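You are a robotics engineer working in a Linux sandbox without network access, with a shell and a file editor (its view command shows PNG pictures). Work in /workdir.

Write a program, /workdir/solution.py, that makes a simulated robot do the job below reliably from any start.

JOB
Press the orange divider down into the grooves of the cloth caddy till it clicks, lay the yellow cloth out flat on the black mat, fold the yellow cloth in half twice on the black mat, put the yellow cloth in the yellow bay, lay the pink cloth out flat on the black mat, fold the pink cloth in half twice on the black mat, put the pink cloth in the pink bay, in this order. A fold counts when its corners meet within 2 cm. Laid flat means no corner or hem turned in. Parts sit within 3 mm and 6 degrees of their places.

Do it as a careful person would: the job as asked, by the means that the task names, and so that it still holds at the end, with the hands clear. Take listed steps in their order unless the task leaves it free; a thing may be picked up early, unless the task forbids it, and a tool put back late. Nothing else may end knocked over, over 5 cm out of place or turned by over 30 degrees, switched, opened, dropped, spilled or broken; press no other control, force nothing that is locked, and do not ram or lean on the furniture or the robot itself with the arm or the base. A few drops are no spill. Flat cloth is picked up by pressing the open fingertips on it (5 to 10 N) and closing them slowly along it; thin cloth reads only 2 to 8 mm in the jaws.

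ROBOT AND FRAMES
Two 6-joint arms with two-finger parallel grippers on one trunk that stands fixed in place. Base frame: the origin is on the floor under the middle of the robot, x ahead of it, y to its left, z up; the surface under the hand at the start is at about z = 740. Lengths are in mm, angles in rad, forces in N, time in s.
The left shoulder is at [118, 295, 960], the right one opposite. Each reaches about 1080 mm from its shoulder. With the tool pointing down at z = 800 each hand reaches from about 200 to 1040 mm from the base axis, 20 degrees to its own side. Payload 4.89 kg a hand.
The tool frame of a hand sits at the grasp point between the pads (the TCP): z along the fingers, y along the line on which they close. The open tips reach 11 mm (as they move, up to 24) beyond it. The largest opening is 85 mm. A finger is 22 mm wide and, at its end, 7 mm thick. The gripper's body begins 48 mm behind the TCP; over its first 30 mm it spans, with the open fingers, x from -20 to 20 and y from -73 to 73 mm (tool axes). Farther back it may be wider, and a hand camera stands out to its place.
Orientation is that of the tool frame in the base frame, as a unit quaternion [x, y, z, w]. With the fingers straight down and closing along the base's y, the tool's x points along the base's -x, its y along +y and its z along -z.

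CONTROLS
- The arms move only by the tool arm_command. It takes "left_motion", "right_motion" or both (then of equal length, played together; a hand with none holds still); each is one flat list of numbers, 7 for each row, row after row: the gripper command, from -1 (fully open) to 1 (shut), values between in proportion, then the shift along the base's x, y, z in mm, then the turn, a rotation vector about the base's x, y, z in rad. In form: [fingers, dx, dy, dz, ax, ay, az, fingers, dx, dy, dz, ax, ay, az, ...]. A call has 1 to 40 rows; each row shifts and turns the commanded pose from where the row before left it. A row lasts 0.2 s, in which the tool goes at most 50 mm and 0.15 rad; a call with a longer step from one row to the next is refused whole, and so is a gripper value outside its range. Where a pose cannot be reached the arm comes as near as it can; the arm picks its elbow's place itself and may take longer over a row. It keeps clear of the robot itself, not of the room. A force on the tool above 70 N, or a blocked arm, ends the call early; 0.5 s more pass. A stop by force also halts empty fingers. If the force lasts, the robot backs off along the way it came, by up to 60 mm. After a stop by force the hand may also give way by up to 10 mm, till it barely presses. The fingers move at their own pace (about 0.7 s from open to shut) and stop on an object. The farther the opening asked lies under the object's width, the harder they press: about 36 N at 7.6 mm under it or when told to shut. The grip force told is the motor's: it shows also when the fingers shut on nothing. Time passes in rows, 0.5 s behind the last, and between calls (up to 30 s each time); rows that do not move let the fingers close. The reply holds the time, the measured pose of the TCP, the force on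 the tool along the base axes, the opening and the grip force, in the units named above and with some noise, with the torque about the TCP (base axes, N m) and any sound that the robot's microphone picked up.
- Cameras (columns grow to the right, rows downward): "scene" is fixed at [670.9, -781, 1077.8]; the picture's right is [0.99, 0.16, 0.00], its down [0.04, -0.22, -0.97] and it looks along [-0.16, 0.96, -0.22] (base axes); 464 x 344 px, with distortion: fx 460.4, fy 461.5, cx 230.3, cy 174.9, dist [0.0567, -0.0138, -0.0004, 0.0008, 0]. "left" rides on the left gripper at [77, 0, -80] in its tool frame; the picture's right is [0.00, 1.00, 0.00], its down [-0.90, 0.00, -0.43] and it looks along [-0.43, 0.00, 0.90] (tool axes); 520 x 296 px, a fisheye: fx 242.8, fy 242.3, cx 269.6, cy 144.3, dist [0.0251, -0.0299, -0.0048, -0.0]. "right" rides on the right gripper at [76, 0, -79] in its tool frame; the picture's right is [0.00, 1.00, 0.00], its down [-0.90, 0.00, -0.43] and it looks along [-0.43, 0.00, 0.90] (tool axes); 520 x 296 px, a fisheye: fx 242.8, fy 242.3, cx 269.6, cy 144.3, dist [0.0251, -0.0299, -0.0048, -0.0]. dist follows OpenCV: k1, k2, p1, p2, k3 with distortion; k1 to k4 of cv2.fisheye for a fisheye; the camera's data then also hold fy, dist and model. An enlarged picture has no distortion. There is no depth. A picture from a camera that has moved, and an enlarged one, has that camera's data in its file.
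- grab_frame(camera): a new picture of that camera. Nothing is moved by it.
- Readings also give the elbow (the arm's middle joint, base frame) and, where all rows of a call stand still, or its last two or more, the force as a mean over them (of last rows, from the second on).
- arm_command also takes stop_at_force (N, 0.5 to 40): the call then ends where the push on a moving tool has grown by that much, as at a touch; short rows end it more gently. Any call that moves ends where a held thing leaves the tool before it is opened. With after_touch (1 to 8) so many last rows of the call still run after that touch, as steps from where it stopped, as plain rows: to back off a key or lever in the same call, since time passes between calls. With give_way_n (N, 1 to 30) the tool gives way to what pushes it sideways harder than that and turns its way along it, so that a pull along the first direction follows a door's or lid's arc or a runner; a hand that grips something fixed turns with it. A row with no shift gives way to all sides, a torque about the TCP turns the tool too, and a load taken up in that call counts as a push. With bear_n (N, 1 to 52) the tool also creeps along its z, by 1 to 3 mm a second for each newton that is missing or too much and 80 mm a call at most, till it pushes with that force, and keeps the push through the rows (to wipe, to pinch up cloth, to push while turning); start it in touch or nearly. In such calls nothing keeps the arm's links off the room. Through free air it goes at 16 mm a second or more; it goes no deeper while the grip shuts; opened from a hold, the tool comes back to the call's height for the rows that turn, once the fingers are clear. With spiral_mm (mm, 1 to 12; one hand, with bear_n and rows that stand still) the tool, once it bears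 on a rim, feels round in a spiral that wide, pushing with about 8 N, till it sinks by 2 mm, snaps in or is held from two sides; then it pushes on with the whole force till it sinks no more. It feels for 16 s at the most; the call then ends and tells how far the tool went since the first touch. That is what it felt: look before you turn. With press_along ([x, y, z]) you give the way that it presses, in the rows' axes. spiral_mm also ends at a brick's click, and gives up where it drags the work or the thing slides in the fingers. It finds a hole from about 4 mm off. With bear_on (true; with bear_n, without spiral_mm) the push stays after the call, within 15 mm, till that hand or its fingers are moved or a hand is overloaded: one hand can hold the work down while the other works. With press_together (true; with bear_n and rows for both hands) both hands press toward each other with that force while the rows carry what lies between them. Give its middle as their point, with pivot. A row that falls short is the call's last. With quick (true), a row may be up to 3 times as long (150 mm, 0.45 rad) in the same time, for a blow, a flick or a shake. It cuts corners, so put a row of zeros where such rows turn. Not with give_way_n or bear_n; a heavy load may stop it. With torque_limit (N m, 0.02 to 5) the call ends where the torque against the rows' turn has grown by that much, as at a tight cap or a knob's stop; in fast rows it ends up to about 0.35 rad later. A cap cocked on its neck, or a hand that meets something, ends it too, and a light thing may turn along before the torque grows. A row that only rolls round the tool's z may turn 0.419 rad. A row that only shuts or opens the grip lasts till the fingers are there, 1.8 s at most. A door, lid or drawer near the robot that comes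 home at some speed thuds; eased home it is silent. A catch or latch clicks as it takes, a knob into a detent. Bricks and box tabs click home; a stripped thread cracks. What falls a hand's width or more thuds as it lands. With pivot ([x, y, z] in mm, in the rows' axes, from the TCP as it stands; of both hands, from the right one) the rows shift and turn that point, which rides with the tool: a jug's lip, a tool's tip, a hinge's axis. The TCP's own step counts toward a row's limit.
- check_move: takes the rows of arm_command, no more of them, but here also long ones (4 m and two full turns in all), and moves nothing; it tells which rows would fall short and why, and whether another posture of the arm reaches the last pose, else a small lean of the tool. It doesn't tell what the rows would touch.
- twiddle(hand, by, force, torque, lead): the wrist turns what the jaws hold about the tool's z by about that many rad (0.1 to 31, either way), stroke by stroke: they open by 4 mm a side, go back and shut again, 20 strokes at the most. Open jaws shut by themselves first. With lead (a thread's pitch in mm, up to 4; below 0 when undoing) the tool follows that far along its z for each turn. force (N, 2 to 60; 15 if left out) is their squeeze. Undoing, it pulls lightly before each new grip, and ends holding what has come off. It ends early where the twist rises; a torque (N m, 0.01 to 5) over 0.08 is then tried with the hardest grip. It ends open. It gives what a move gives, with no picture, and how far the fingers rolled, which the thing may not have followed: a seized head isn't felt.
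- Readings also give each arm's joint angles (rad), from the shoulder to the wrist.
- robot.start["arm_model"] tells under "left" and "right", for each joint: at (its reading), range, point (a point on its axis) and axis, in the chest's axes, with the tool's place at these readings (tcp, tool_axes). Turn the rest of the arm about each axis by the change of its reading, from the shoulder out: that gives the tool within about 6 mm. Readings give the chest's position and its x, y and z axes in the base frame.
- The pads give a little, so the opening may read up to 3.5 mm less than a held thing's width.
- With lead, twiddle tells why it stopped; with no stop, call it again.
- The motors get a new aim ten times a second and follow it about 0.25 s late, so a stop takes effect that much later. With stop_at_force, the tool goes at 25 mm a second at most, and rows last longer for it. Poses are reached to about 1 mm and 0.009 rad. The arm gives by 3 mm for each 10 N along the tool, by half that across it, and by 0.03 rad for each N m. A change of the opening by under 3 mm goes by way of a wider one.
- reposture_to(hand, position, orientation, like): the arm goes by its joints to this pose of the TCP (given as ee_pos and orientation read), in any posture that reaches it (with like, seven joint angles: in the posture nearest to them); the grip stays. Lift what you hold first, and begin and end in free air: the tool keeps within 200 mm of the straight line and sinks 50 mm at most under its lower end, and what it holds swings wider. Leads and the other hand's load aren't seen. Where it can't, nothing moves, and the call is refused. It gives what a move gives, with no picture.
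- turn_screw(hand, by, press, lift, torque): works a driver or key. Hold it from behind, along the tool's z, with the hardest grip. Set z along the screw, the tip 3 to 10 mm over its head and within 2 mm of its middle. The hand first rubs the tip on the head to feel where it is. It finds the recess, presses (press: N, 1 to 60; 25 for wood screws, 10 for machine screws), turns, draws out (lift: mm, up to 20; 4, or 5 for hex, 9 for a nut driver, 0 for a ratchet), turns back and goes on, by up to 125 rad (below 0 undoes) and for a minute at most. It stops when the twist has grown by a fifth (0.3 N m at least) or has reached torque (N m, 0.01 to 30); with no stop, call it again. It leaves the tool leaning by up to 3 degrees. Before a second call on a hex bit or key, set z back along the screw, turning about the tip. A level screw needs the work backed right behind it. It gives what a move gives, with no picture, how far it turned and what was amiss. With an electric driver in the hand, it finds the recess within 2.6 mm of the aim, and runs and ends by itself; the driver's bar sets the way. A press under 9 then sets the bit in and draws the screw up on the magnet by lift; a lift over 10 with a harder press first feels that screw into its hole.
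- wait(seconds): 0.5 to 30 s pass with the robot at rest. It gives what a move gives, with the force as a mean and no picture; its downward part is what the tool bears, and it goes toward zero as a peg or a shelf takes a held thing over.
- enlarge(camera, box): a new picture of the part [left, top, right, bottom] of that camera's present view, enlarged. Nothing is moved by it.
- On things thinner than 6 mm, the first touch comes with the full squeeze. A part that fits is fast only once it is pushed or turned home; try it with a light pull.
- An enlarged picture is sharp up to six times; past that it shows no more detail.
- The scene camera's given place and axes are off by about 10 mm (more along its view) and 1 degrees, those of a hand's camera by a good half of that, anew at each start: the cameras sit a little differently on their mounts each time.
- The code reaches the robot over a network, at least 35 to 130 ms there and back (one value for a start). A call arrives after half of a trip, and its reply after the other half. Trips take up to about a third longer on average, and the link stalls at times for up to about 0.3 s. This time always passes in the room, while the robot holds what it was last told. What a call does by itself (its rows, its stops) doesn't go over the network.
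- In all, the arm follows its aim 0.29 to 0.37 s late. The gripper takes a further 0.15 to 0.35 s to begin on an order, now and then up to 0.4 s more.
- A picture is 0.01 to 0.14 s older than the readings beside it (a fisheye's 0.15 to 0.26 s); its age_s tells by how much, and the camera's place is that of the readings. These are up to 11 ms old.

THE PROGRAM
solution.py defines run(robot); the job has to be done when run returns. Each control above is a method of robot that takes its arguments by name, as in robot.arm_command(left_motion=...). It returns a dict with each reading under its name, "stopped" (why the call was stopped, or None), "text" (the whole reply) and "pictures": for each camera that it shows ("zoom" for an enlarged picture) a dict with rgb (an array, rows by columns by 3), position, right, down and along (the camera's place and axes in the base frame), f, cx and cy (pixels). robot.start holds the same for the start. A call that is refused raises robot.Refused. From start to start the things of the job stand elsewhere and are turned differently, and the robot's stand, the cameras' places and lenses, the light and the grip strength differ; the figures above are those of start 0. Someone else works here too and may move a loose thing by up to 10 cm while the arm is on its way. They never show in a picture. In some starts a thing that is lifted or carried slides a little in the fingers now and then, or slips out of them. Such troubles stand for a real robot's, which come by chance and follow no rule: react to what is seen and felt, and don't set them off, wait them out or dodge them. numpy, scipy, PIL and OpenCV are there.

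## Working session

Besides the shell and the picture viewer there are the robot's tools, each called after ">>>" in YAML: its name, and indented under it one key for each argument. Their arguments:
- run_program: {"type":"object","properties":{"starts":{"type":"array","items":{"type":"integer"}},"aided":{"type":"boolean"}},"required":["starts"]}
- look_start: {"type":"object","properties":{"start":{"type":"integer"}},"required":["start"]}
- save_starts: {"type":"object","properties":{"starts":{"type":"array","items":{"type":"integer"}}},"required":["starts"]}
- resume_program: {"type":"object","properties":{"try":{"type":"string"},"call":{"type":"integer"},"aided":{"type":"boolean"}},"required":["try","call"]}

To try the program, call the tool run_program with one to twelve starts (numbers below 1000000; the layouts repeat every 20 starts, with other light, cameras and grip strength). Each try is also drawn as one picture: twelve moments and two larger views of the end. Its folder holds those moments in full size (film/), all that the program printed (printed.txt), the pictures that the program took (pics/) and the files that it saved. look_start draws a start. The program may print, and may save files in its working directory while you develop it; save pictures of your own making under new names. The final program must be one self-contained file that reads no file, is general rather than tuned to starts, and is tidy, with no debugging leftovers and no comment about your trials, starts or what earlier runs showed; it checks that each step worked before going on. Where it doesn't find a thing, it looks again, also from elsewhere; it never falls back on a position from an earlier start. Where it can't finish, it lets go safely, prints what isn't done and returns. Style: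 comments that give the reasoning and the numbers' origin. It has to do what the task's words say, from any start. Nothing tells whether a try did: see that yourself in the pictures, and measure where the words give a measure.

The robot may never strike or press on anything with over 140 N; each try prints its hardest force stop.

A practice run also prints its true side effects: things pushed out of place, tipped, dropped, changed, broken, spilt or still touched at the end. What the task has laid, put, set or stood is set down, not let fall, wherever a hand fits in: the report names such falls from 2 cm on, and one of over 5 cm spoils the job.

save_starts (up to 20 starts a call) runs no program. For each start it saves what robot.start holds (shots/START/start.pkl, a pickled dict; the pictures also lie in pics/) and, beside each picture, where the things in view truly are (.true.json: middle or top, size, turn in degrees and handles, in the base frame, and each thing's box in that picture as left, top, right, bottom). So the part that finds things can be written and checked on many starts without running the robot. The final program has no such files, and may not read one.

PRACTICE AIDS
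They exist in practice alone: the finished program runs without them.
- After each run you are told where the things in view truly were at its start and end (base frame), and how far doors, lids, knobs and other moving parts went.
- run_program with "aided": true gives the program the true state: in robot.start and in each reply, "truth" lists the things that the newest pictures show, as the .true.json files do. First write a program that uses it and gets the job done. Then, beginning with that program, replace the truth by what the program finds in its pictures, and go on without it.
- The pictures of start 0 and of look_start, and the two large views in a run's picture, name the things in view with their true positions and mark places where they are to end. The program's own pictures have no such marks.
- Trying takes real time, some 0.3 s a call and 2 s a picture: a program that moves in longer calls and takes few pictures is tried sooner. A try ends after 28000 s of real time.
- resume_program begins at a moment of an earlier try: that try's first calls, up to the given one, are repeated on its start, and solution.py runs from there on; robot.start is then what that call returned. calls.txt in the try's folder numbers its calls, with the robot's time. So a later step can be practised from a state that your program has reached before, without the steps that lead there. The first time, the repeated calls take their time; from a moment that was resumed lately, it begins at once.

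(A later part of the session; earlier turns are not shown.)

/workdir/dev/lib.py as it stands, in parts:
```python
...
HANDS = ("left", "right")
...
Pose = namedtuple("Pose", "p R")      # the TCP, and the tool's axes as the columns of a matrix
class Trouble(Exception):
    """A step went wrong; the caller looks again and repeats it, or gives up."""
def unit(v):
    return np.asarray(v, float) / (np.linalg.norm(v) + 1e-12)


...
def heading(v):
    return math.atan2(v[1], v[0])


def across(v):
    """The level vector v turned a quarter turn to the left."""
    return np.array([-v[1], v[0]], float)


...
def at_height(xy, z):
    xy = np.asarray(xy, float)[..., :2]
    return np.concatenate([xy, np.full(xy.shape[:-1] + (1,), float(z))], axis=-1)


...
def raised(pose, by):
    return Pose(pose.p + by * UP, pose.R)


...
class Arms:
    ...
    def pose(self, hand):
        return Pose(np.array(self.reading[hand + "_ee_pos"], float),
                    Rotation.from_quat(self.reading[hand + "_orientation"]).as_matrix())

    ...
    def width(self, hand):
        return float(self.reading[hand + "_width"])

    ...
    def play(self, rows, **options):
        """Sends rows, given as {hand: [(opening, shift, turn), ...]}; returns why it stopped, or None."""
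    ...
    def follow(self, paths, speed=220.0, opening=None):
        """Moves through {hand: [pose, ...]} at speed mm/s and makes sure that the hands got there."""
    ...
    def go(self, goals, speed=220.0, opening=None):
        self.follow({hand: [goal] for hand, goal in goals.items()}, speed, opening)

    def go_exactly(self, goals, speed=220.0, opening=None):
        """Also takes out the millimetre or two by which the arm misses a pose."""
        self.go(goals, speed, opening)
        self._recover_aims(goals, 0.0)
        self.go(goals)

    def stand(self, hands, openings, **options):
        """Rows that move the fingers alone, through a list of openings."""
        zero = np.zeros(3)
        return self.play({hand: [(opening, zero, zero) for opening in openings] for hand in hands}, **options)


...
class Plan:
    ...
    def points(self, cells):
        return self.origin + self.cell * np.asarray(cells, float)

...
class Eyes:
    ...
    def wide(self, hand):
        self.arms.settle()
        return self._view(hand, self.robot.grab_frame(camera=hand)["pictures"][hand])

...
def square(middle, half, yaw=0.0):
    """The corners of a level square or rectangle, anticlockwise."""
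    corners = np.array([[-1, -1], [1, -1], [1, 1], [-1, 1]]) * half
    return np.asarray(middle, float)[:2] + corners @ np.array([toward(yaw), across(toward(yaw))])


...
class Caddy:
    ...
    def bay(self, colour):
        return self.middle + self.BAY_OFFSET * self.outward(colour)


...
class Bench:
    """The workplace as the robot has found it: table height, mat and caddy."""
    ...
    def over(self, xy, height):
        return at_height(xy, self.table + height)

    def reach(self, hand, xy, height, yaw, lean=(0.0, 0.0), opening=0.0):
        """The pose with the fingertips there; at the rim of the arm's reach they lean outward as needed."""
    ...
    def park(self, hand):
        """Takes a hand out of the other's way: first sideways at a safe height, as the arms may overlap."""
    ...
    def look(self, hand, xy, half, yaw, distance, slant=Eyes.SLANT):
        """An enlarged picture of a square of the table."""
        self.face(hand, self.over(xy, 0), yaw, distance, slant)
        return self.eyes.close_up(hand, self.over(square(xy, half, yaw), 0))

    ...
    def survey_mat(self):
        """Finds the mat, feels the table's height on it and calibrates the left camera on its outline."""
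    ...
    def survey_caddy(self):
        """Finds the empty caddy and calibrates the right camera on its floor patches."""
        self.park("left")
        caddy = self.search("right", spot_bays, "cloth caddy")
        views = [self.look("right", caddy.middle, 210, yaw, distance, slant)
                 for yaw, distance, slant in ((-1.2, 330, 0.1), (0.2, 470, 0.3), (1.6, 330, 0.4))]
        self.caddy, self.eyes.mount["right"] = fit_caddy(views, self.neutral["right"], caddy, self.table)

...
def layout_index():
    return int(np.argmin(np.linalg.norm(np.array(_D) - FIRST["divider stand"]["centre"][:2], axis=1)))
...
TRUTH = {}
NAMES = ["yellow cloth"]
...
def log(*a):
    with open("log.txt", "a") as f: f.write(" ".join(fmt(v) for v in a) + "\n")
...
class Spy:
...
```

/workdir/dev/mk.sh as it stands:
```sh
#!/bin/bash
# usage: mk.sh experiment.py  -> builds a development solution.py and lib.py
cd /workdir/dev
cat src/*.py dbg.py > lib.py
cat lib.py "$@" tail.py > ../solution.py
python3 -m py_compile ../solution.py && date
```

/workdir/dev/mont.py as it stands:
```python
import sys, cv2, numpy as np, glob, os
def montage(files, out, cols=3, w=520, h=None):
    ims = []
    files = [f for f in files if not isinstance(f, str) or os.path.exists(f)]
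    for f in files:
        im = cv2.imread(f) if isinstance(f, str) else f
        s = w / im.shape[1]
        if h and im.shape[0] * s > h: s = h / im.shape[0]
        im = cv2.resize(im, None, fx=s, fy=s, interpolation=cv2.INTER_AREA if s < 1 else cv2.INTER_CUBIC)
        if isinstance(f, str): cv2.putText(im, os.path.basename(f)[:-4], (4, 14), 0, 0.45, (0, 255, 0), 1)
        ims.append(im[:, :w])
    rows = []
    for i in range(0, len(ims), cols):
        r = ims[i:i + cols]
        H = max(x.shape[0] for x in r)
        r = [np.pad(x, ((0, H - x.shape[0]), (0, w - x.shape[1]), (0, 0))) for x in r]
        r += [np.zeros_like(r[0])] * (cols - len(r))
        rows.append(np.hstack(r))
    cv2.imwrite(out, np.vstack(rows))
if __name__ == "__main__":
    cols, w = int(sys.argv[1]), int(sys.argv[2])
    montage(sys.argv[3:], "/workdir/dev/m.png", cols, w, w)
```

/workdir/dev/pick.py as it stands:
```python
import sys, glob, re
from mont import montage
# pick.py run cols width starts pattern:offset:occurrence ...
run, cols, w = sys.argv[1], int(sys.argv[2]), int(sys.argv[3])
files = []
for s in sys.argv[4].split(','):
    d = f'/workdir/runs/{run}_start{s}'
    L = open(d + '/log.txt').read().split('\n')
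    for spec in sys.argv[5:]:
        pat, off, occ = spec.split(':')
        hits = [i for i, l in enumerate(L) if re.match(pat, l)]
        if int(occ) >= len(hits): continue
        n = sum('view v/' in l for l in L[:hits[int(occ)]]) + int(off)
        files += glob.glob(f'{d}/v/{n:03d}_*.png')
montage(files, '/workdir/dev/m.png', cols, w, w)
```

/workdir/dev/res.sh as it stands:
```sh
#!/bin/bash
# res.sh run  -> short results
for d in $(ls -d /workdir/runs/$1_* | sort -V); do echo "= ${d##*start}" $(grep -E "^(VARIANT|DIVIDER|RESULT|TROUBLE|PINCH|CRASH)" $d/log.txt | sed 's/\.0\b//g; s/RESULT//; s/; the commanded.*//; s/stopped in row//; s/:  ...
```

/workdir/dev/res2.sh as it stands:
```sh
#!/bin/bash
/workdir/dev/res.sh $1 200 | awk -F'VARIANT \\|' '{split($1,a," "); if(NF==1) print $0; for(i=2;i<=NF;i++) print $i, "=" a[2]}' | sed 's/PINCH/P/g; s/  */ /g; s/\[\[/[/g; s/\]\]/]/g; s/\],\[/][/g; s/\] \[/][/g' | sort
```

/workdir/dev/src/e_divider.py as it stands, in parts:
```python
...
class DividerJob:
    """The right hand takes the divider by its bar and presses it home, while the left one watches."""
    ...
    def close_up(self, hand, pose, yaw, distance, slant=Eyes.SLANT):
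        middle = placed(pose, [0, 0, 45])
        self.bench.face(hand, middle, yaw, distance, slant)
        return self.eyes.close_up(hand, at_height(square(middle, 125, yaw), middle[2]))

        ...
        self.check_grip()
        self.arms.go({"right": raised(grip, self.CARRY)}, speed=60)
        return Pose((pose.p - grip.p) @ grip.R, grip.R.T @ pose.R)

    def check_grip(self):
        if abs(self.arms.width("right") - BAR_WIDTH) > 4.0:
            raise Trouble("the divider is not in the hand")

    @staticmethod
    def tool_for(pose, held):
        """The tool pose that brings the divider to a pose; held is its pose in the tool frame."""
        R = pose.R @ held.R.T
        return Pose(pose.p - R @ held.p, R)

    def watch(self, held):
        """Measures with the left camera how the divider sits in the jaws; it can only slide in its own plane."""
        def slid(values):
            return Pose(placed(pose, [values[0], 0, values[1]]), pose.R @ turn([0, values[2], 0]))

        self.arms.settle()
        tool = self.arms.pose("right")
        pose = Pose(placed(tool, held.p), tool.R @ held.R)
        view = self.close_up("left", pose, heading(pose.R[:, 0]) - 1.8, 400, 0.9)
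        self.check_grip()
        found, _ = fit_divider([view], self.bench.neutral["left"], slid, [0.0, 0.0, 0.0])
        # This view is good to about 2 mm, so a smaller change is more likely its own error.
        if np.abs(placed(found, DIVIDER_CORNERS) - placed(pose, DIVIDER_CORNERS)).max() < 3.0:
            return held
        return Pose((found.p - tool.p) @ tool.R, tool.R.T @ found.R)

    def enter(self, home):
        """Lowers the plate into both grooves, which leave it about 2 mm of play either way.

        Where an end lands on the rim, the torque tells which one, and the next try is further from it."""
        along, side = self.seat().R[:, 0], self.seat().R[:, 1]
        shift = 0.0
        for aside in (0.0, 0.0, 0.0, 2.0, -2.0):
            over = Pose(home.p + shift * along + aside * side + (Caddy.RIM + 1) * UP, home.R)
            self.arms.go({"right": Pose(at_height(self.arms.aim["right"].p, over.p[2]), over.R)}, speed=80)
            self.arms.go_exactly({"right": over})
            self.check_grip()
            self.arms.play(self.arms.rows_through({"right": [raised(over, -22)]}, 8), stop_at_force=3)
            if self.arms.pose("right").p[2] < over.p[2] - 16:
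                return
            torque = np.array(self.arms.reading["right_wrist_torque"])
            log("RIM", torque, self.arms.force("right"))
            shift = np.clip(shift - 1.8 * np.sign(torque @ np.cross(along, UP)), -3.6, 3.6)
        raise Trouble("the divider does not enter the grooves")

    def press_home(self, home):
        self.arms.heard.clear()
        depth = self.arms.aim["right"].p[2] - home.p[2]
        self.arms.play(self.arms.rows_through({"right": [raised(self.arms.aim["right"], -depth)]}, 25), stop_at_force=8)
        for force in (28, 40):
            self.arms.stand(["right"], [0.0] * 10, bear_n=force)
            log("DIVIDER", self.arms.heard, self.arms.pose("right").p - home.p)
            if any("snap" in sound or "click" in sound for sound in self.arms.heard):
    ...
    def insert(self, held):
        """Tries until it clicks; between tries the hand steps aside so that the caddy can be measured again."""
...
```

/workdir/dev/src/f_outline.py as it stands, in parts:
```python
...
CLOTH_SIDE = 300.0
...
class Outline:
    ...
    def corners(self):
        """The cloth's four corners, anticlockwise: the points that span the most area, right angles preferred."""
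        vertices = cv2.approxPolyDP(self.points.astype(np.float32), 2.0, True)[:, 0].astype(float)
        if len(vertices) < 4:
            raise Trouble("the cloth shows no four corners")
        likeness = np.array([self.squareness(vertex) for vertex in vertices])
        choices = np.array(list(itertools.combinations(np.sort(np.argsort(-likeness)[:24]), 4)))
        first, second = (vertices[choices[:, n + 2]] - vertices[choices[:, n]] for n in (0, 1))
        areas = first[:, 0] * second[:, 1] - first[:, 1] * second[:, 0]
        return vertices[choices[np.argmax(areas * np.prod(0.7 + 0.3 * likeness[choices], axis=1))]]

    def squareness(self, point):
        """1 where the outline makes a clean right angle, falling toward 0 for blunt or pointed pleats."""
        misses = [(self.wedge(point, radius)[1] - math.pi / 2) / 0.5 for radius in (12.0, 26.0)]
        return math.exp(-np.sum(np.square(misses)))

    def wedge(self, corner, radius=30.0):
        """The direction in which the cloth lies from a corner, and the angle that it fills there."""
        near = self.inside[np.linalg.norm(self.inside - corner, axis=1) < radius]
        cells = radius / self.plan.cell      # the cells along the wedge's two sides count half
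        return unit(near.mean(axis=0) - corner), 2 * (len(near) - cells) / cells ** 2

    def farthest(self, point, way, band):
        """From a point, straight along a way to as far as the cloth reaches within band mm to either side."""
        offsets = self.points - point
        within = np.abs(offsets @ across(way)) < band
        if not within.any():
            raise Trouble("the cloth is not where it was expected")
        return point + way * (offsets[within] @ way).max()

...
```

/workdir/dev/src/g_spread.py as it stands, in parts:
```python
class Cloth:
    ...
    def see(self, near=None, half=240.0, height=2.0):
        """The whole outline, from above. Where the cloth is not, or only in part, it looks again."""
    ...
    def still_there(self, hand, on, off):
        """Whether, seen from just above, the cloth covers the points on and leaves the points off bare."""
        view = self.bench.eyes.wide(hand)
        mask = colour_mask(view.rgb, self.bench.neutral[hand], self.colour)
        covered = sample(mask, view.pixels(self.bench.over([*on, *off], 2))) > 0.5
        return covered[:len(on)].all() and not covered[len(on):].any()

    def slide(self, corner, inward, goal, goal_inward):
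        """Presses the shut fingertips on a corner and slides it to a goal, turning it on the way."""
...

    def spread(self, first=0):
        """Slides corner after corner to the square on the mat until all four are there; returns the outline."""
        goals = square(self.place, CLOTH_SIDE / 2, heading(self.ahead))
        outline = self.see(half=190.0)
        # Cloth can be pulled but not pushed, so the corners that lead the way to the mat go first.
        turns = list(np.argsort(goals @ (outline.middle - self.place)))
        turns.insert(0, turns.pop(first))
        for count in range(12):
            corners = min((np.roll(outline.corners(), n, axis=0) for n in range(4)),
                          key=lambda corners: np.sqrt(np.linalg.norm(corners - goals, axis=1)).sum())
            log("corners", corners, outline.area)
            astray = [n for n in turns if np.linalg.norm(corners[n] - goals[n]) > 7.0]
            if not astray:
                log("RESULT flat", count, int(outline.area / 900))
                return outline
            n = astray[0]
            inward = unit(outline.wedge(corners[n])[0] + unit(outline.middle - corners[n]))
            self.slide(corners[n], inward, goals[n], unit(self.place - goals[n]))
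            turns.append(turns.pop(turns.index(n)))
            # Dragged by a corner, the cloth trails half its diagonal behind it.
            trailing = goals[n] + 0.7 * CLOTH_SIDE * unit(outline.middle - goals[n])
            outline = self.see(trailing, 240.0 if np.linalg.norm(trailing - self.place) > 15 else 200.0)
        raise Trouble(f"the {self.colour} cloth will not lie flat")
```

```bash
cd /workdir/dev; ./res2.sh 024; grep -hE "^(DIVIDER|RIM)" ../runs/024*/log.txt | cut -c1-18 | sort | uniq -c
```

```text
 V0 p F0 flat 8 98 P 2.8 2.8 f1 [-300,-5][-302,-8] P 3.3 hem -7 P 1.5 z [-42,-126,-33][23,-79,-33][-5,4,-6] f2 [56,-153][31,-97][1,-15] S162 35 P 0.2 2.3 z [64,-55,-1][56,-21,3][-14,5,-1] bay [6,-94][13,-44][-4,8] S102 53 =100
 V0 p F0 flat 9 98 P 3.1 2.4 f1 [-301,9][-301,7] P 3.3 hem -12 P 0.1 z [-104,-27,0][-27,-4,0][-104,-15,0] f2 [-48,-79][6,-35][-73,-44] S92 36 P 0 1.4 z [-58,22,-67][-38,19,1][-80,65,-67] bay [-125,48][-57,-14][-131,53] S141 48 =108
 V0 p F1 flat 5 97 P 2.9 2.8 f1 [-7,7][-5,3] P 3.3 hem -17 P 4.1 z [-29,45,15][-13,26,8][0,24,16] f2 [-27,42][-15,16][-22,36] S49 29 P 2.3 4.2 z [-16,53,12][-5,23,0][-2,39,20] bay [9,67][-6,25][37,51] S67 37 =104
 V0 y F0 flat 10 98 P 2.7 1.5 f1 [-6,11][-1,4] P 3.9 hem -4 P 3.7 z [-27,11,2][-7,12,0][11,12,13] f2 [-13,13][-2,1][-11,9] S18 28 P 0.2 3.5 z [-18,-2,-12][-11,6,-9][-13,17,4] bay [0,-11][-1,6][-14,32] S45 40 =108
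 V0 y F0 flat 11 97 P 2.8 3 f1 [302,5][299,0] P 3.6 hem -14 P 3.5 z [43,-10,6][-4,-6,10][33,-10,2] f2 [32,8][-2,4][30,-8] S34 37 P 3 2 z [37,15,3][-1,1,7][28,-1,-4] bay [-1,28][-35,11][2,6] S38 47 =100
 V0 y F1 flat 5 98 P 2.7 2.7 f1 [299,34][300,19] P 2.5 hem -16 P 2.7 z [27,22,20][-7,-19,13][19,12,3] f2 [-14,35][-44,-37][1,15] S78 32 P 2.5 3.2 z [23,38,21][-21,-12,30][15,13,2] bay [-19,34][-50,-12][-1,9] S55 45 =104
 V1 p F0 flat 4 98 P 2.7 3.5 f1 [-301,-12][-302,-13] P 4.9 hem -15 P 0.3 TROUBLE 3 (left hand) lost z [-57,-28,-14][16,-59,-14][-32,24,-2] f2 [-18,-5][15,-102][-21,32] S138 40 P 2.8 3 z [-25,-52,-63][-29,-124,-41][-6,39,13] bay [-104,-96][-82,-172][-62,4] S190 52 =101
 V1 y F0 CRASH Trouble('the yellow cloth will not lie flat') =109
 V1 y F0 flat 11 97 P 3.5 2.6 f1 [-7,6][-2,5] P 5.1 hem -15 P 3.7 z [-42,56,40][-29,41,35][-3,12,19] f2 [-56,41][-38,19][-17,11] S69 28 P 3 1.9 z [-32,55,40][-16,32,24][-7,17,15] bay [-61,53][-39,30][-14,17] S80 37 =101
 V1 y F1 TROUBLE not there flat 8 100 P 4.8 5.7 f1 [-9,5][-6,4] P 3.2 CRASH ValueError('zero-size array to reduction operation maximum which has no identity') =105
 V2 p F0 flat 4 98 P 3.3 3.2 f1 [-302,-7][-302,-8] P 2.6 hem -22 P 2.1 z [-66,-130,-32][11,-130,-32][-8,21,3] f2 [-9,-140][38,-159][-6,11] S175 41 P 2.1 1.6 z [19,-168,-64][24,-111,-43][-9,11,-2] bay [-51,-141][-33,-111][-24,12] S155 70 =102
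 V2 p F1 flat 5 97 P 2.8 2.2 f1 [-7,5][-4,3] P 3.5 CRASH ValueError('zero-size array to reduction operation maximum which has no identity') =106
 V2 y F0 CRASH Trouble('the yellow cloth will not lie flat') =110
 V2 y F0 flat 9 97 P 3.6 4.3 f1 [302,9][300,3] P 6.5 hem -24 P 3.7 z [21,36,39][-6,-5,12][6,20,34] f2 [-33,48][-21,0][-29,32] S58 24 P 1.8 4.1 z [22,70,47][-13,1,11][12,41,24] bay [-38,72][-78,-38][-2,19] S117 41 =102
 V2 y F1 flat 8 97 P 3 3 f1 [302,12][300,8] P 3.8 hem -20 P 3.5 z [23,69,38][-22,-6,11][13,56,25] f2 [-12,82][-34,-17][2,64] S101 39 P 5.5 2.8 z [13,65,24][-22,-24,12][13,31,8] bay [8,55][-25,-27][20,43] S88 46 =106
 V3 p F1 flat 5 98 P 3 2.6 f1 [-8,5][-5,4] P 3.6 hem -21 P 4.1 z [-32,20,10][-19,8,8][6,17,24] f2 [-14,15][-8,-3][-19,8] S20 24 P 3.6 3.6 z [-19,17,-1][-11,8,3][3,19,24] bay [-10,20][-2,13][68,-35] S95 27 =107
 V3 y F0 CRASH Trouble('the yellow cloth will not lie flat') =123
 V3 y F0 CRASH Trouble('the yellow cloth will not lie flat') =131
 V3 y F1 flat 7 98 P 2.5 2.5 f1 [302,6][300,0] P 5.2 hem -15 P 3.8 z [18,45,33][-6,-2,17][14,24,11] f2 [-4,45][-16,-10][9,22] S56 32 P 2.1 3.2 z [19,74,24][-23,29,28][8,13,-8] bay [-24,85][-71,22][0,18] S88 50 =107
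     12 DIVIDER ['snap'] [
      1 RIM [-0.11, -0.01,
      1 RIM [0.0, 0.03, 0.
      1 RIM [0.01, 0.01, -
      1 RIM [0.06, 0.01, -
      1 RIM [0.07, 0.01, 0
```

```bash
cd /workdir/dev; for s in 109 131; do grep -E "^corners|TRUE yellow" ../runs/024_start$s/log.txt | sed 's/\.0//g; s/top.*//; s/, /,/g; s/ *TRUE yellow cloth/T/' | uniq | head -12; echo; done; grep -B3 "^RIM" ../runs/024*/log.txt | grep -E " R n|RIM" | cut -c9-150; python3 pick.py 024 5 384 109,131 "corners:0:0" "corners:0:1" "corners:0:2" "corners:0:3" "corners:0:9"
```

```text
T [[554,775,747],[554,568,744],[705,582,741],[712,776,741]] 
corners [[689.1,575.7],[711.1,773.7],[553.1,772.7],[554.1,568.7]] 302660
T [[554,775,747],[554,568,744],[705,582,741],[712,776,741]] 
T [[893,444,746],[594,439,743],[733,219,741],[848,146,741]] 
corners [[593.3,437.4],[848.3,148.4],[894.3,441.4],[891.3,444.4]] 641050
T [[893,444,746],[594,439,743],[733,219,741],[848,146,741]] 
T [[653,432,743],[544,152,744],[760,192,741],[884,235,741]] 
corners [[544,154],[881,238],[655,431],[652,430]] 571280
T [[653,432,743],[544,152,744],[760,192,741],[884,235,741]] 
T [[842,448,744],[558,347,743],[754,181,741],[889,196,741]] 
corners [[726,170.8],[888,197.8],[842,445.8],[559,348.8]] 598460
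T [[842,448,744],[558,347,743],[754,181,741],[889,196,741]] 

T [[554,775,747],[554,568,744],[705,582,741],[712,776,741]] 
corners [[688.3,575.9],[711.3,772.9],[554.3,773.9],[554.3,568.9]] 301780
T [[554,775,747],[554,568,744],[705,582,741],[712,776,741]] 
T [[895,442,743],[595,442,743],[730,219,741],[846,145,741]] 
corners [[597.7,443.6],[841.7,144.6],[894.7,438.6],[891.7,441.6]] 641370
T [[895,442,743],[595,442,743],[730,219,741],[846,145,741]] 
T [[645,430,743],[546,148,744],[761,192,741],[883,243,741]] 
corners [[545,150.1],[648,139.1],[881,240.1],[643,428.1]] 571190
T [[645,430,743],[546,148,744],[761,192,741],[883,243,741]] 
T [[574,444,743],[582,144,743],[827,268,741],[850,447,741]] 
corners [[580.7,145.7],[815.7,224.7],[846.7,445.7],[573.7,441.7]] 703100
T [[574,444,743],[582,144,743],[827,268,741],[850,447,741]] 

024_start101/log.txt-    #71 [94s real 106] R n=1 p=[730.5, 0.0, 880.6] F=[0.1, 1.3, -0.7] w=13.8 g=22.0  
024_start101/log.txt-    #72 [95s real 108] R n=14 p=[729.5, -0.5, 875.1] F=[0.0, -0.8, -0.1] w=13.8 g=21.4 STOP stopped in row 6 (right hand)
024_start101/log.txt:RIM [0.0, 0.03, 0.0] [0.14, 0.13, -0.45]
024_start105/log.txt-    #69 [94s real 100] R n=1 p=[730.4, 2.5, 879.9] F=[-0.1, 1.4, -0.3] w=13.8 g=19.9  
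024_start105/log.txt-    #70 [96s real 102] R n=14 p=[730.0, 3.6, 878.8] F=[0.2, 0.4, 0.3] w=13.8 g=19.9 STOP stopped in row 4 (right hand): t
024_start105/log.txt:RIM [0.07, 0.01, 0.01] [0.25, -0.05, -0.01]
024_start105/log.txt-    #75 [100s real 109] R n=1 p=[729.8, 1.2, 880.6] F=[0.1, 0.1, -0.8] w=13.8 g=19.9  
024_start105/log.txt-    #76 [102s real 111] R n=14 p=[730.0, 1.3, 878.5] F=[0.7, -0.8, 0.3] w=13.8 g=19.8 STOP stopped in row 3 (right hand):
024_start105/log.txt:RIM [0.06, 0.01, -0.03] [0.08, -0.02, -0.06]
024_start131/log.txt-    #68 [97s real 109] R n=1 p=[730.0, -0.9, 861.8] F=[0.1, 0.8, -0.8] w=13.5 g=25.1  
024_start131/log.txt-    #69 [99s real 111] R n=14 p=[729.8, -0.3, 855.3] F=[0.3, 0.3, -0.5] w=13.5 g=25.0 STOP stopped in row 6 (right hand):
024_start131/log.txt:RIM [0.01, 0.01, -0.01] [0.33, 0.34, -0.38]
024_start131/log.txt-    #74 [104s real 117] R n=1 p=[729.7, -2.0, 862.7] F=[-0.2, -0.1, -1.0] w=13.5 g=24.7  
024_start131/log.txt-    #75 [106s real 120] R n=14 p=[729.7, -2.2, 856.9] F=[-0.5, -1.0, 1.1] w=13.5 g=24.8 STOP stopped in row 7 (right hand
024_start131/log.txt:RIM [-0.11, -0.01, 0.01] [0.09, -0.45, 1.02]
```

View /workdir/dev/m.png

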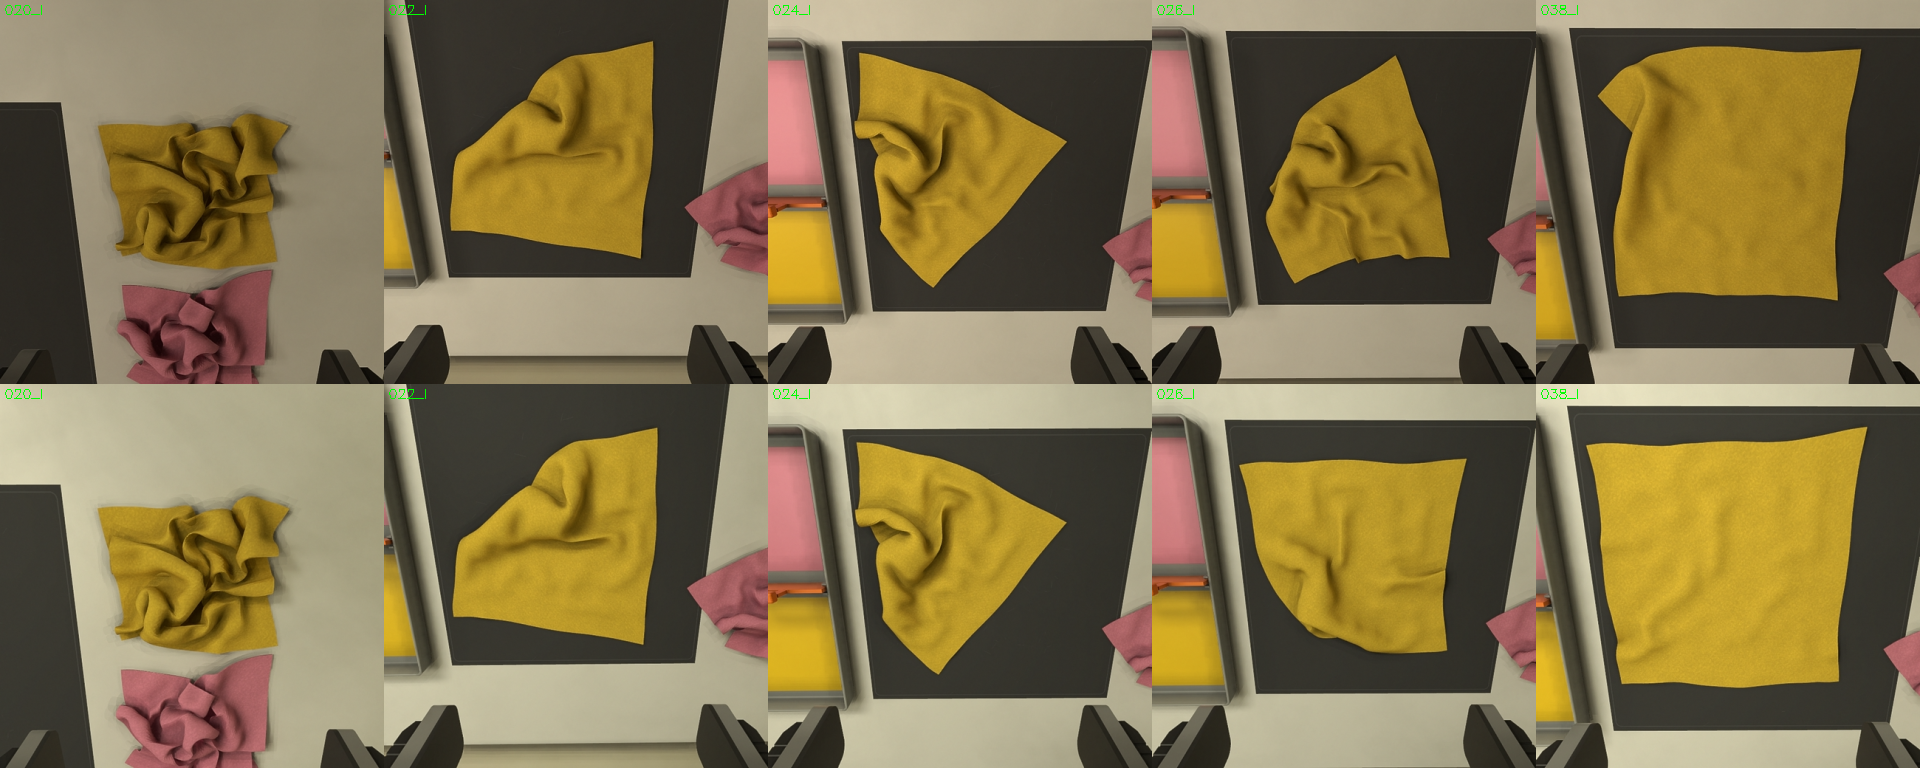

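```bash
cd /workdir/dev; python3 pick.py 024 6 320 108,104,101,107 "RESULT f1:0:0" "RESULT hem:0:0" "RESULT hem:1:0" "RESULT f1:0:1" "RESULT hem:0:1" "RESULT hem:1:1"
```

```text
(no output)
```

View /workdir/dev/m.png

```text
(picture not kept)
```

```bash
cd /workdir/dev; python3 - <<'EOF'
p='src/f_outline.py'; s=open(p).read()
s=s.replace('''        return vertices[choices[np.argmax(areas * np.prod(0.7 + 0.3 * likeness[choices], axis=1))]]''','''        apart = np.linalg.norm(vertices[choices] - vertices[np.roll(choices, 1, axis=1)], axis=2).min(axis=1) > 50
        return vertices[choices[np.argmax(apart * areas * np.prod(0.7 + 0.3 * likeness[choices], axis=1))]]''')
open(p,'w').write(s)
p='src/e_divider.py'; s=open(p).read()
s=s.replace('''8), stop_at_force=3)
            if self.arms.pose("right").p[2] < over.p[2] - 16:
                return
''','''10), stop_at_force=5)
            self.arms.stand(["right"], [0.0] * 8, bear_n=4)
            if self.arms.pose("right").p[2] < over.p[2] - 14:
                return
''').replace('''torque = np.array(self.arms.reading["right_wrist_torque"])''','''torque = np.array(self.arms.reading["right_wrist_torque"], float)''')
open(p,'w').write(s)
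p='src/g_spread.py'; s=open(p).read()
i=s.index('    def spread(')
s=s[:i]+'''    @staticmethod
    def matched(corners, goals):
        """The corners in the order that turns the cloth least; one that lies on a goal already keeps it."""
        def cost(order):
            ways = np.linalg.norm(order - goals, axis=1)
            return np.sum(ways ** 2) - 200.0 ** 2 * np.sum(ways < 12)

        return min((np.roll(corners, n, axis=0) for n in range(4)), key=cost)

    @staticmethod
    def lies_flat(outline, corners):
        """A turned corner shortens two sides, and a turned hem or a pleat takes away from the area."""
        sides = np.linalg.norm(corners - np.roll(corners, 1, axis=0), axis=1)
        return (sides.min() > CLOTH_SIDE - 11 and outline.area > 0.955 * CLOTH_SIDE ** 2
                and min(outline.squareness(corner) for corner in corners) > 0.4)

    def spread(self, first=0):
        """Slides corner after corner to a square on the mat until the cloth lies flat there; returns its corners."""
        goals = square(self.place, CLOTH_SIDE / 2 - 1, heading(self.ahead))
        outline = self.see(half=190.0)
        # Cloth can be pulled but not pushed, so the corners that lead the way to the mat go first.
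        turns = list(np.argsort(goals @ (outline.middle - self.place)))
        turns.insert(0, turns.pop(first))
        for count in range(20):
            corners = self.matched(outline.corners(), goals)
            log("corners", corners, outline.area)
            misses = np.linalg.norm(corners - goals, axis=1)
            if misses.max() < 12 and self.lies_flat(outline, corners):
                log("RESULT flat", count)
                return corners
            astray = [n for n in turns if misses[n] > 6] or turns
            # A corner that does not show clearly may come out once the others are drawn apart.
            n = next((n for n in astray if count == 0 or outline.squareness(corners[n]) > 0.25), astray[0])
            inward = unit(outline.wedge(corners[n])[0] + unit(outline.middle - corners[n]))
            self.slide(corners[n], inward, goals[n], unit(self.place - goals[n]))
            turns.append(turns.pop(turns.index(n)))
            # Dragged by a corner, the cloth trails half its diagonal behind it.
            trailing = goals[n] + 0.7 * CLOTH_SIDE * unit(outline.middle - goals[n])
            outline = self.see(trailing, 240.0 if np.linalg.norm(trailing - self.place) > 15 else 200.0)
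        raise Trouble(f"the {self.colour} cloth will not lie flat")
'''
open(p,'w').write(s)
EOF
cat > src/h_pinch.py <<'EOF'


# ----------------------------------------------------------------------------------------------
# Holding a cloth
# ----------------------------------------------------------------------------------------------

Grip = namedtuple("Grip", "xy yaw lean")
UPRIGHT = np.zeros(2)
DOWN = [0, 0, -1]


class Pinch:
    """Hands that hold a cloth together. Their moves are given for the point midway between them."""

    def __init__(self, bench, grips):
        self.bench, self.arms, self.grips = bench, bench.arms, grips
        self.hands = list(grips)
        self.middle = np.mean([grip.xy for grip in grips.values()], axis=0)

    def poses(self, middle, height, leans=None, opening=0.0):
        leans = leans or {}
        return {hand: self.bench.reach(hand, grip.xy - self.middle + middle, height, grip.yaw,
                                       grip.lean + leans.get(hand, UPRIGHT), opening)
                for hand, grip in self.grips.items()}

    def hover(self, opening, height=45.0):
        """The left hand goes first: it comes from looking at the cloth, across the right one's way."""
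        high = self.poses(self.middle, 115, opening=opening)
        for hand in sorted(self.hands):
            self.arms.go({hand: high[hand]}, opening=opening)
        self.arms.go_exactly(self.poses(self.middle, height, opening=opening))

    def press(self, opening, force, height=4.0):
        self.arms.go(self.poses(self.middle, height, opening=opening), speed=100)
        self.arms.stand(self.hands, [opening] * 7, bear_n=force, press_along=DOWN)

    def shut(self, force):
        self.arms.stand(self.hands, [0.0], bear_n=force, press_along=DOWN)
        self.arms.stand(self.hands, [0.0])
        log("PINCH", *[f"{self.arms.width(hand):.1f}" for hand in sorted(self.hands)])

    def holds(self):
        return all(self.arms.width(hand) > 1.0 for hand in self.hands)

    def carry(self, stations, speed=130.0, opening=0.0):
        """Moves through stations given as (middle, height) or (middle, height, {hand: more lean})."""
        poses = [self.poses(*station, opening=opening) for station in stations]
        self.arms.follow({hand: [pose[hand] for pose in poses] for hand in self.hands}, speed)

    def withdraw(self, opening, back=30.0, up=70.0):
        """Opens, and draws the fingers out along their own direction so that they do not hook the cloth."""
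        self.arms.stand(self.hands, [opening])
        out = {hand: Pose(self.arms.aim[hand].p - back * self.arms.aim[hand].R[:, 2], self.arms.aim[hand].R)
               for hand in self.hands}
        self.arms.go(out, 60)
        self.arms.go({hand: raised(pose, up) for hand, pose in out.items()}, 120)
EOF
cat > j.py <<'EOF'

Q = math.pi / 2
Z3 = np.zeros(3)
def I(v): return np.round(v).astype(int).tolist()
def spread_of(C): return int(max(np.linalg.norm(a - b) for a in C for b in C))
def truth(): return np.array(TRUTH[NAMES[0]]["own_corners"], float) - [0, 0, 740]
class K(Cloth):
    def note(self, tag, two=False):
        self.bench.eyes.robot.grab_frame(camera="left"); T = truth()
        if two: log("RESULT", tag, I((T[0] - T[1])[:2]), I((T[3] - T[2])[:2]))
        else: log("RESULT", tag, I((T - T[2])[[0, 1, 3], :3 if tag[0] == "z" else 2]), *([] if tag[0] == "z" else [f"S{spread_of(T)}", int(TRUTH[NAMES[0]]["top_z"] - 740)]))
    def loose(self, p, st, speed=130):
        try: p.carry(st, speed)
        except Trouble as e: log("TROUBLE", e); p.carry(st[-1:], speed)
    def fold1(self, C):
        near, far = (C[0] + C[3]) / 2, (C[1] + C[2]) / 2; ex = unit(far - near); ey = across(ex)
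        p = Pinch(self.bench, {"right": Grip(near + 13 * ex, heading(ex), UPRIGHT), "left": Grip(far - 12 * ex, heading(ex), UPRIGHT)})
        p.hover(40); p.press(40, 7, 3); p.shut(7)
        m = p.middle
        p.carry([(m, 60)])
        p.grips["right"] = Grip(near + 10 * ex, heading(ex), -.15 * ex)
        end = m + ((self.place - m) @ ey - 113) * ey
        p.carry([(m + 32 * ey, 160), (end + 220 * ey, 160)])
        p.carry([(end + 148 * ey, 110), (end + 48 * ey, 26), (end, 9)], 100)
        self.arms.stand(HANDS, [30])
        p.carry([(end, 5), (end - 40 * ey, 5)], 40, 30); p.withdraw(30)
        o = self.see(end + 62 * ey, 180); self.note("f1", 1)
        return o
    def strip(self, o):
        C = self.matched(o.corners(), square(o.middle, np.array([150, 75]), heading(self.ahead)))
        ex = unit(C[1] + C[2] - C[0] - C[3])
        return C, ex, across(ex)
    def hem(self, o, ex, ey):
        near = self.outline(self.bench.look("left", o, 50, heading(-ey), 190), o, 45, 1, .25)
        p = [near.farthest(o + s * 23 * ex, ey, 4) for s in (-1, 1)]
        return (p[0] + p[1]) / 2, unit(p[1] - p[0])
    def ridge2(self, ol, inset, lean, inside, lead, backs=(.7, -.1)):
        a = self.arms
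        C, ex, ey = self.strip(ol)
        c, o = ol.farthest((C[0] + C[1]) / 2, -ey, 25), ol.farthest((C[2] + C[3]) / 2, ey, 25)
        o, hx = self.hem(o, ex, ey); hy = across(hx)
        p = Pinch(self.bench, {"left": Grip(o + (.5 - inside - 11 * math.cos(lean)) * hy, heading(-hy), -lean * hy), "right": Grip(c + inset * ey, heading(ey), UPRIGHT)})
        p.hover(40, 30); p.press(40, 7)
        if lead: a.play({"left": [(40, Z3, Z3)], "right": [(40 - lead, Z3, Z3)]}, bear_n=7, press_along=DOWN)
        p.shut(7); m = p.middle
        self.loose(p, [(m, 55)])
        if not (p.holds() and self.still_there("left", [], [o - d * ey for d in (15, 30, 45)])):
            log("RESULT MISS")
            p.carry([(m, 8)]); p.withdraw(50)
            for n in (2, 3):
                ol = self.see(m, 180); D = self.strip(ol)[0]; u = unit(ex * (1 if n == 3 else -1) - ey)
                self.slide(D[n], u, C[n], u)
            ol = self.see(m, 180); self.note("f1", 1)
            return False, ol
        P = lambda d, h, k=0: (m + d * ex, h, {hh: k * bk * ex for hh, bk in zip(HANDS, backs)})
        self.loose(p, [P(0, 80), P(32, 165), P(97, 165)]); self.note("z")
        self.loose(p, [P(42, 125, .6), P(-70, 26, 1), P(-118, 10, 1)], 100)
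        p.withdraw(26)
        ol = self.see(m - 60 * ex, 130, 4); self.note("f2")
        return True, ol
    def stack(self, xy, yaw=0.0):
        self.bench.look("left", xy, 55, yaw, 200, .15)
    def tip(self, ol, d):
        v = ol.points @ d
        q = ol.points[v > v.max() - 5].mean(0)
        return q + (v.max() - q @ d) * d
    def take(self, ol, modes):
        ex, ey = self.ahead, self.aside; w = 52
        g = {}
        self.stack(self.tip(ol, unit(ex + ey)) - 12)
        for h, s, mode in zip(HANDS, (1, -1), modes):
            d = unit(ex + s * ey); t = self.tip(ol, d)
            if mode == "x": g[h] = Grip(ol.farthest(t - s * 17 * ey, ex, 9) - (30 - w / 2) * ex, -s * Q, -s * .15 * ey)
            else: g[h] = Grip(t - 24 * d, heading(-d), -.2 * d)
        log("gap", g["left"].xy - g["right"].xy)
        p = Pinch(self.bench, g); p.hover(w); p.press(w, 5, 5); p.shut(5)
        self.bench.eyes.close_up("left", at_height(square(g["left"].xy, 40), 745))
        self.bench.eyes.close_up("right", at_height(square(g["right"].xy, 40), 745))
        m = p.middle
        self.loose(p, [(m - 22 * ex, 70), (m - 65 * ex, 125), (m - 100 * ex, 165)]); self.note("z")
        self.bench.eyes.wide("left")
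        for h in HANDS: p.grips[h] = g[h]._replace(xy=g[h].xy - ((g[h].xy - m) @ ex) * ex)
        return p
    def relay(self, ol, modes):
        ex = self.ahead; p = self.take(ol, modes); m = p.middle
        self.loose(p, [(m - 130 * ex, 160), (m - 100 * ex, 115), (m - 25 * ex, 45), (m + 10 * ex, 12)], 90)
        p.withdraw(34)
        ol = self.see(m - 55 * ex, 130, 4); self.note("re")
        return ol
    def tobay(self, ol, modes):
        ex, ey = self.ahead, self.aside; cad = self.bench.caddy
        p = self.take(ol, modes); m = p.middle
        c = cad.bay(self.colour) + ((m - ol.middle) @ ey) * ey
        self.loose(p, [(m - 100 * ex, 250), (c - 50 * ex + 190 * ey, 250), (c - 50 * ex, 235), (c - 62 * ex, 150)])
        self.loose(p, [(c - 48 * ex, 115), (c + 22 * ex, 50), (c + 56 * ex, 18)], 70)
        self.bench.eyes.wide("left")
        p.withdraw(26, 40, 80)
        self.bench.park("right"); self.bench.look("left", cad.bay(self.colour), 110, -.5, 300, .05); self.note("bay")
def begin(robot, divider=True):
    robot = Spy(robot); NAMES[:] = ["handled divider"]
    b = Bench(robot)
    b.survey_mat(); b.survey_caddy()
    if divider: DividerJob(b).run()
    return b, layout_index()
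EOF
cat > e20.py <<'EOF'

V = [(32, .5, 0, 0), (42, .5, 0, 20), (42, .4, 4, 40), (55, .5, 0, 0)]
def run(robot):
    b, k = begin(robot)
    for n, colour in enumerate(("yellow", "pink")):
        modes = ["xx", "dx", "dd"][k % 3]; NAMES[:] = [colour + " cloth"]
        log("VARIANT |", modes, f"V{k // 3}", colour[0], f"F{k % 2}")
        f = K(b, colour)
        ol = f.fold1(f.spread(k % 2))
        for t in range(3):
            ok, ol = f.ridge2(ol, *V[(k // 3 + t) % 4])
            if ok: break
        else: return
        ol = f.relay(ol, modes)
        f.tobay(ol, modes)
EOF
./mk.sh j.py e20.py
```

```text
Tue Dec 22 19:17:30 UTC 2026
```

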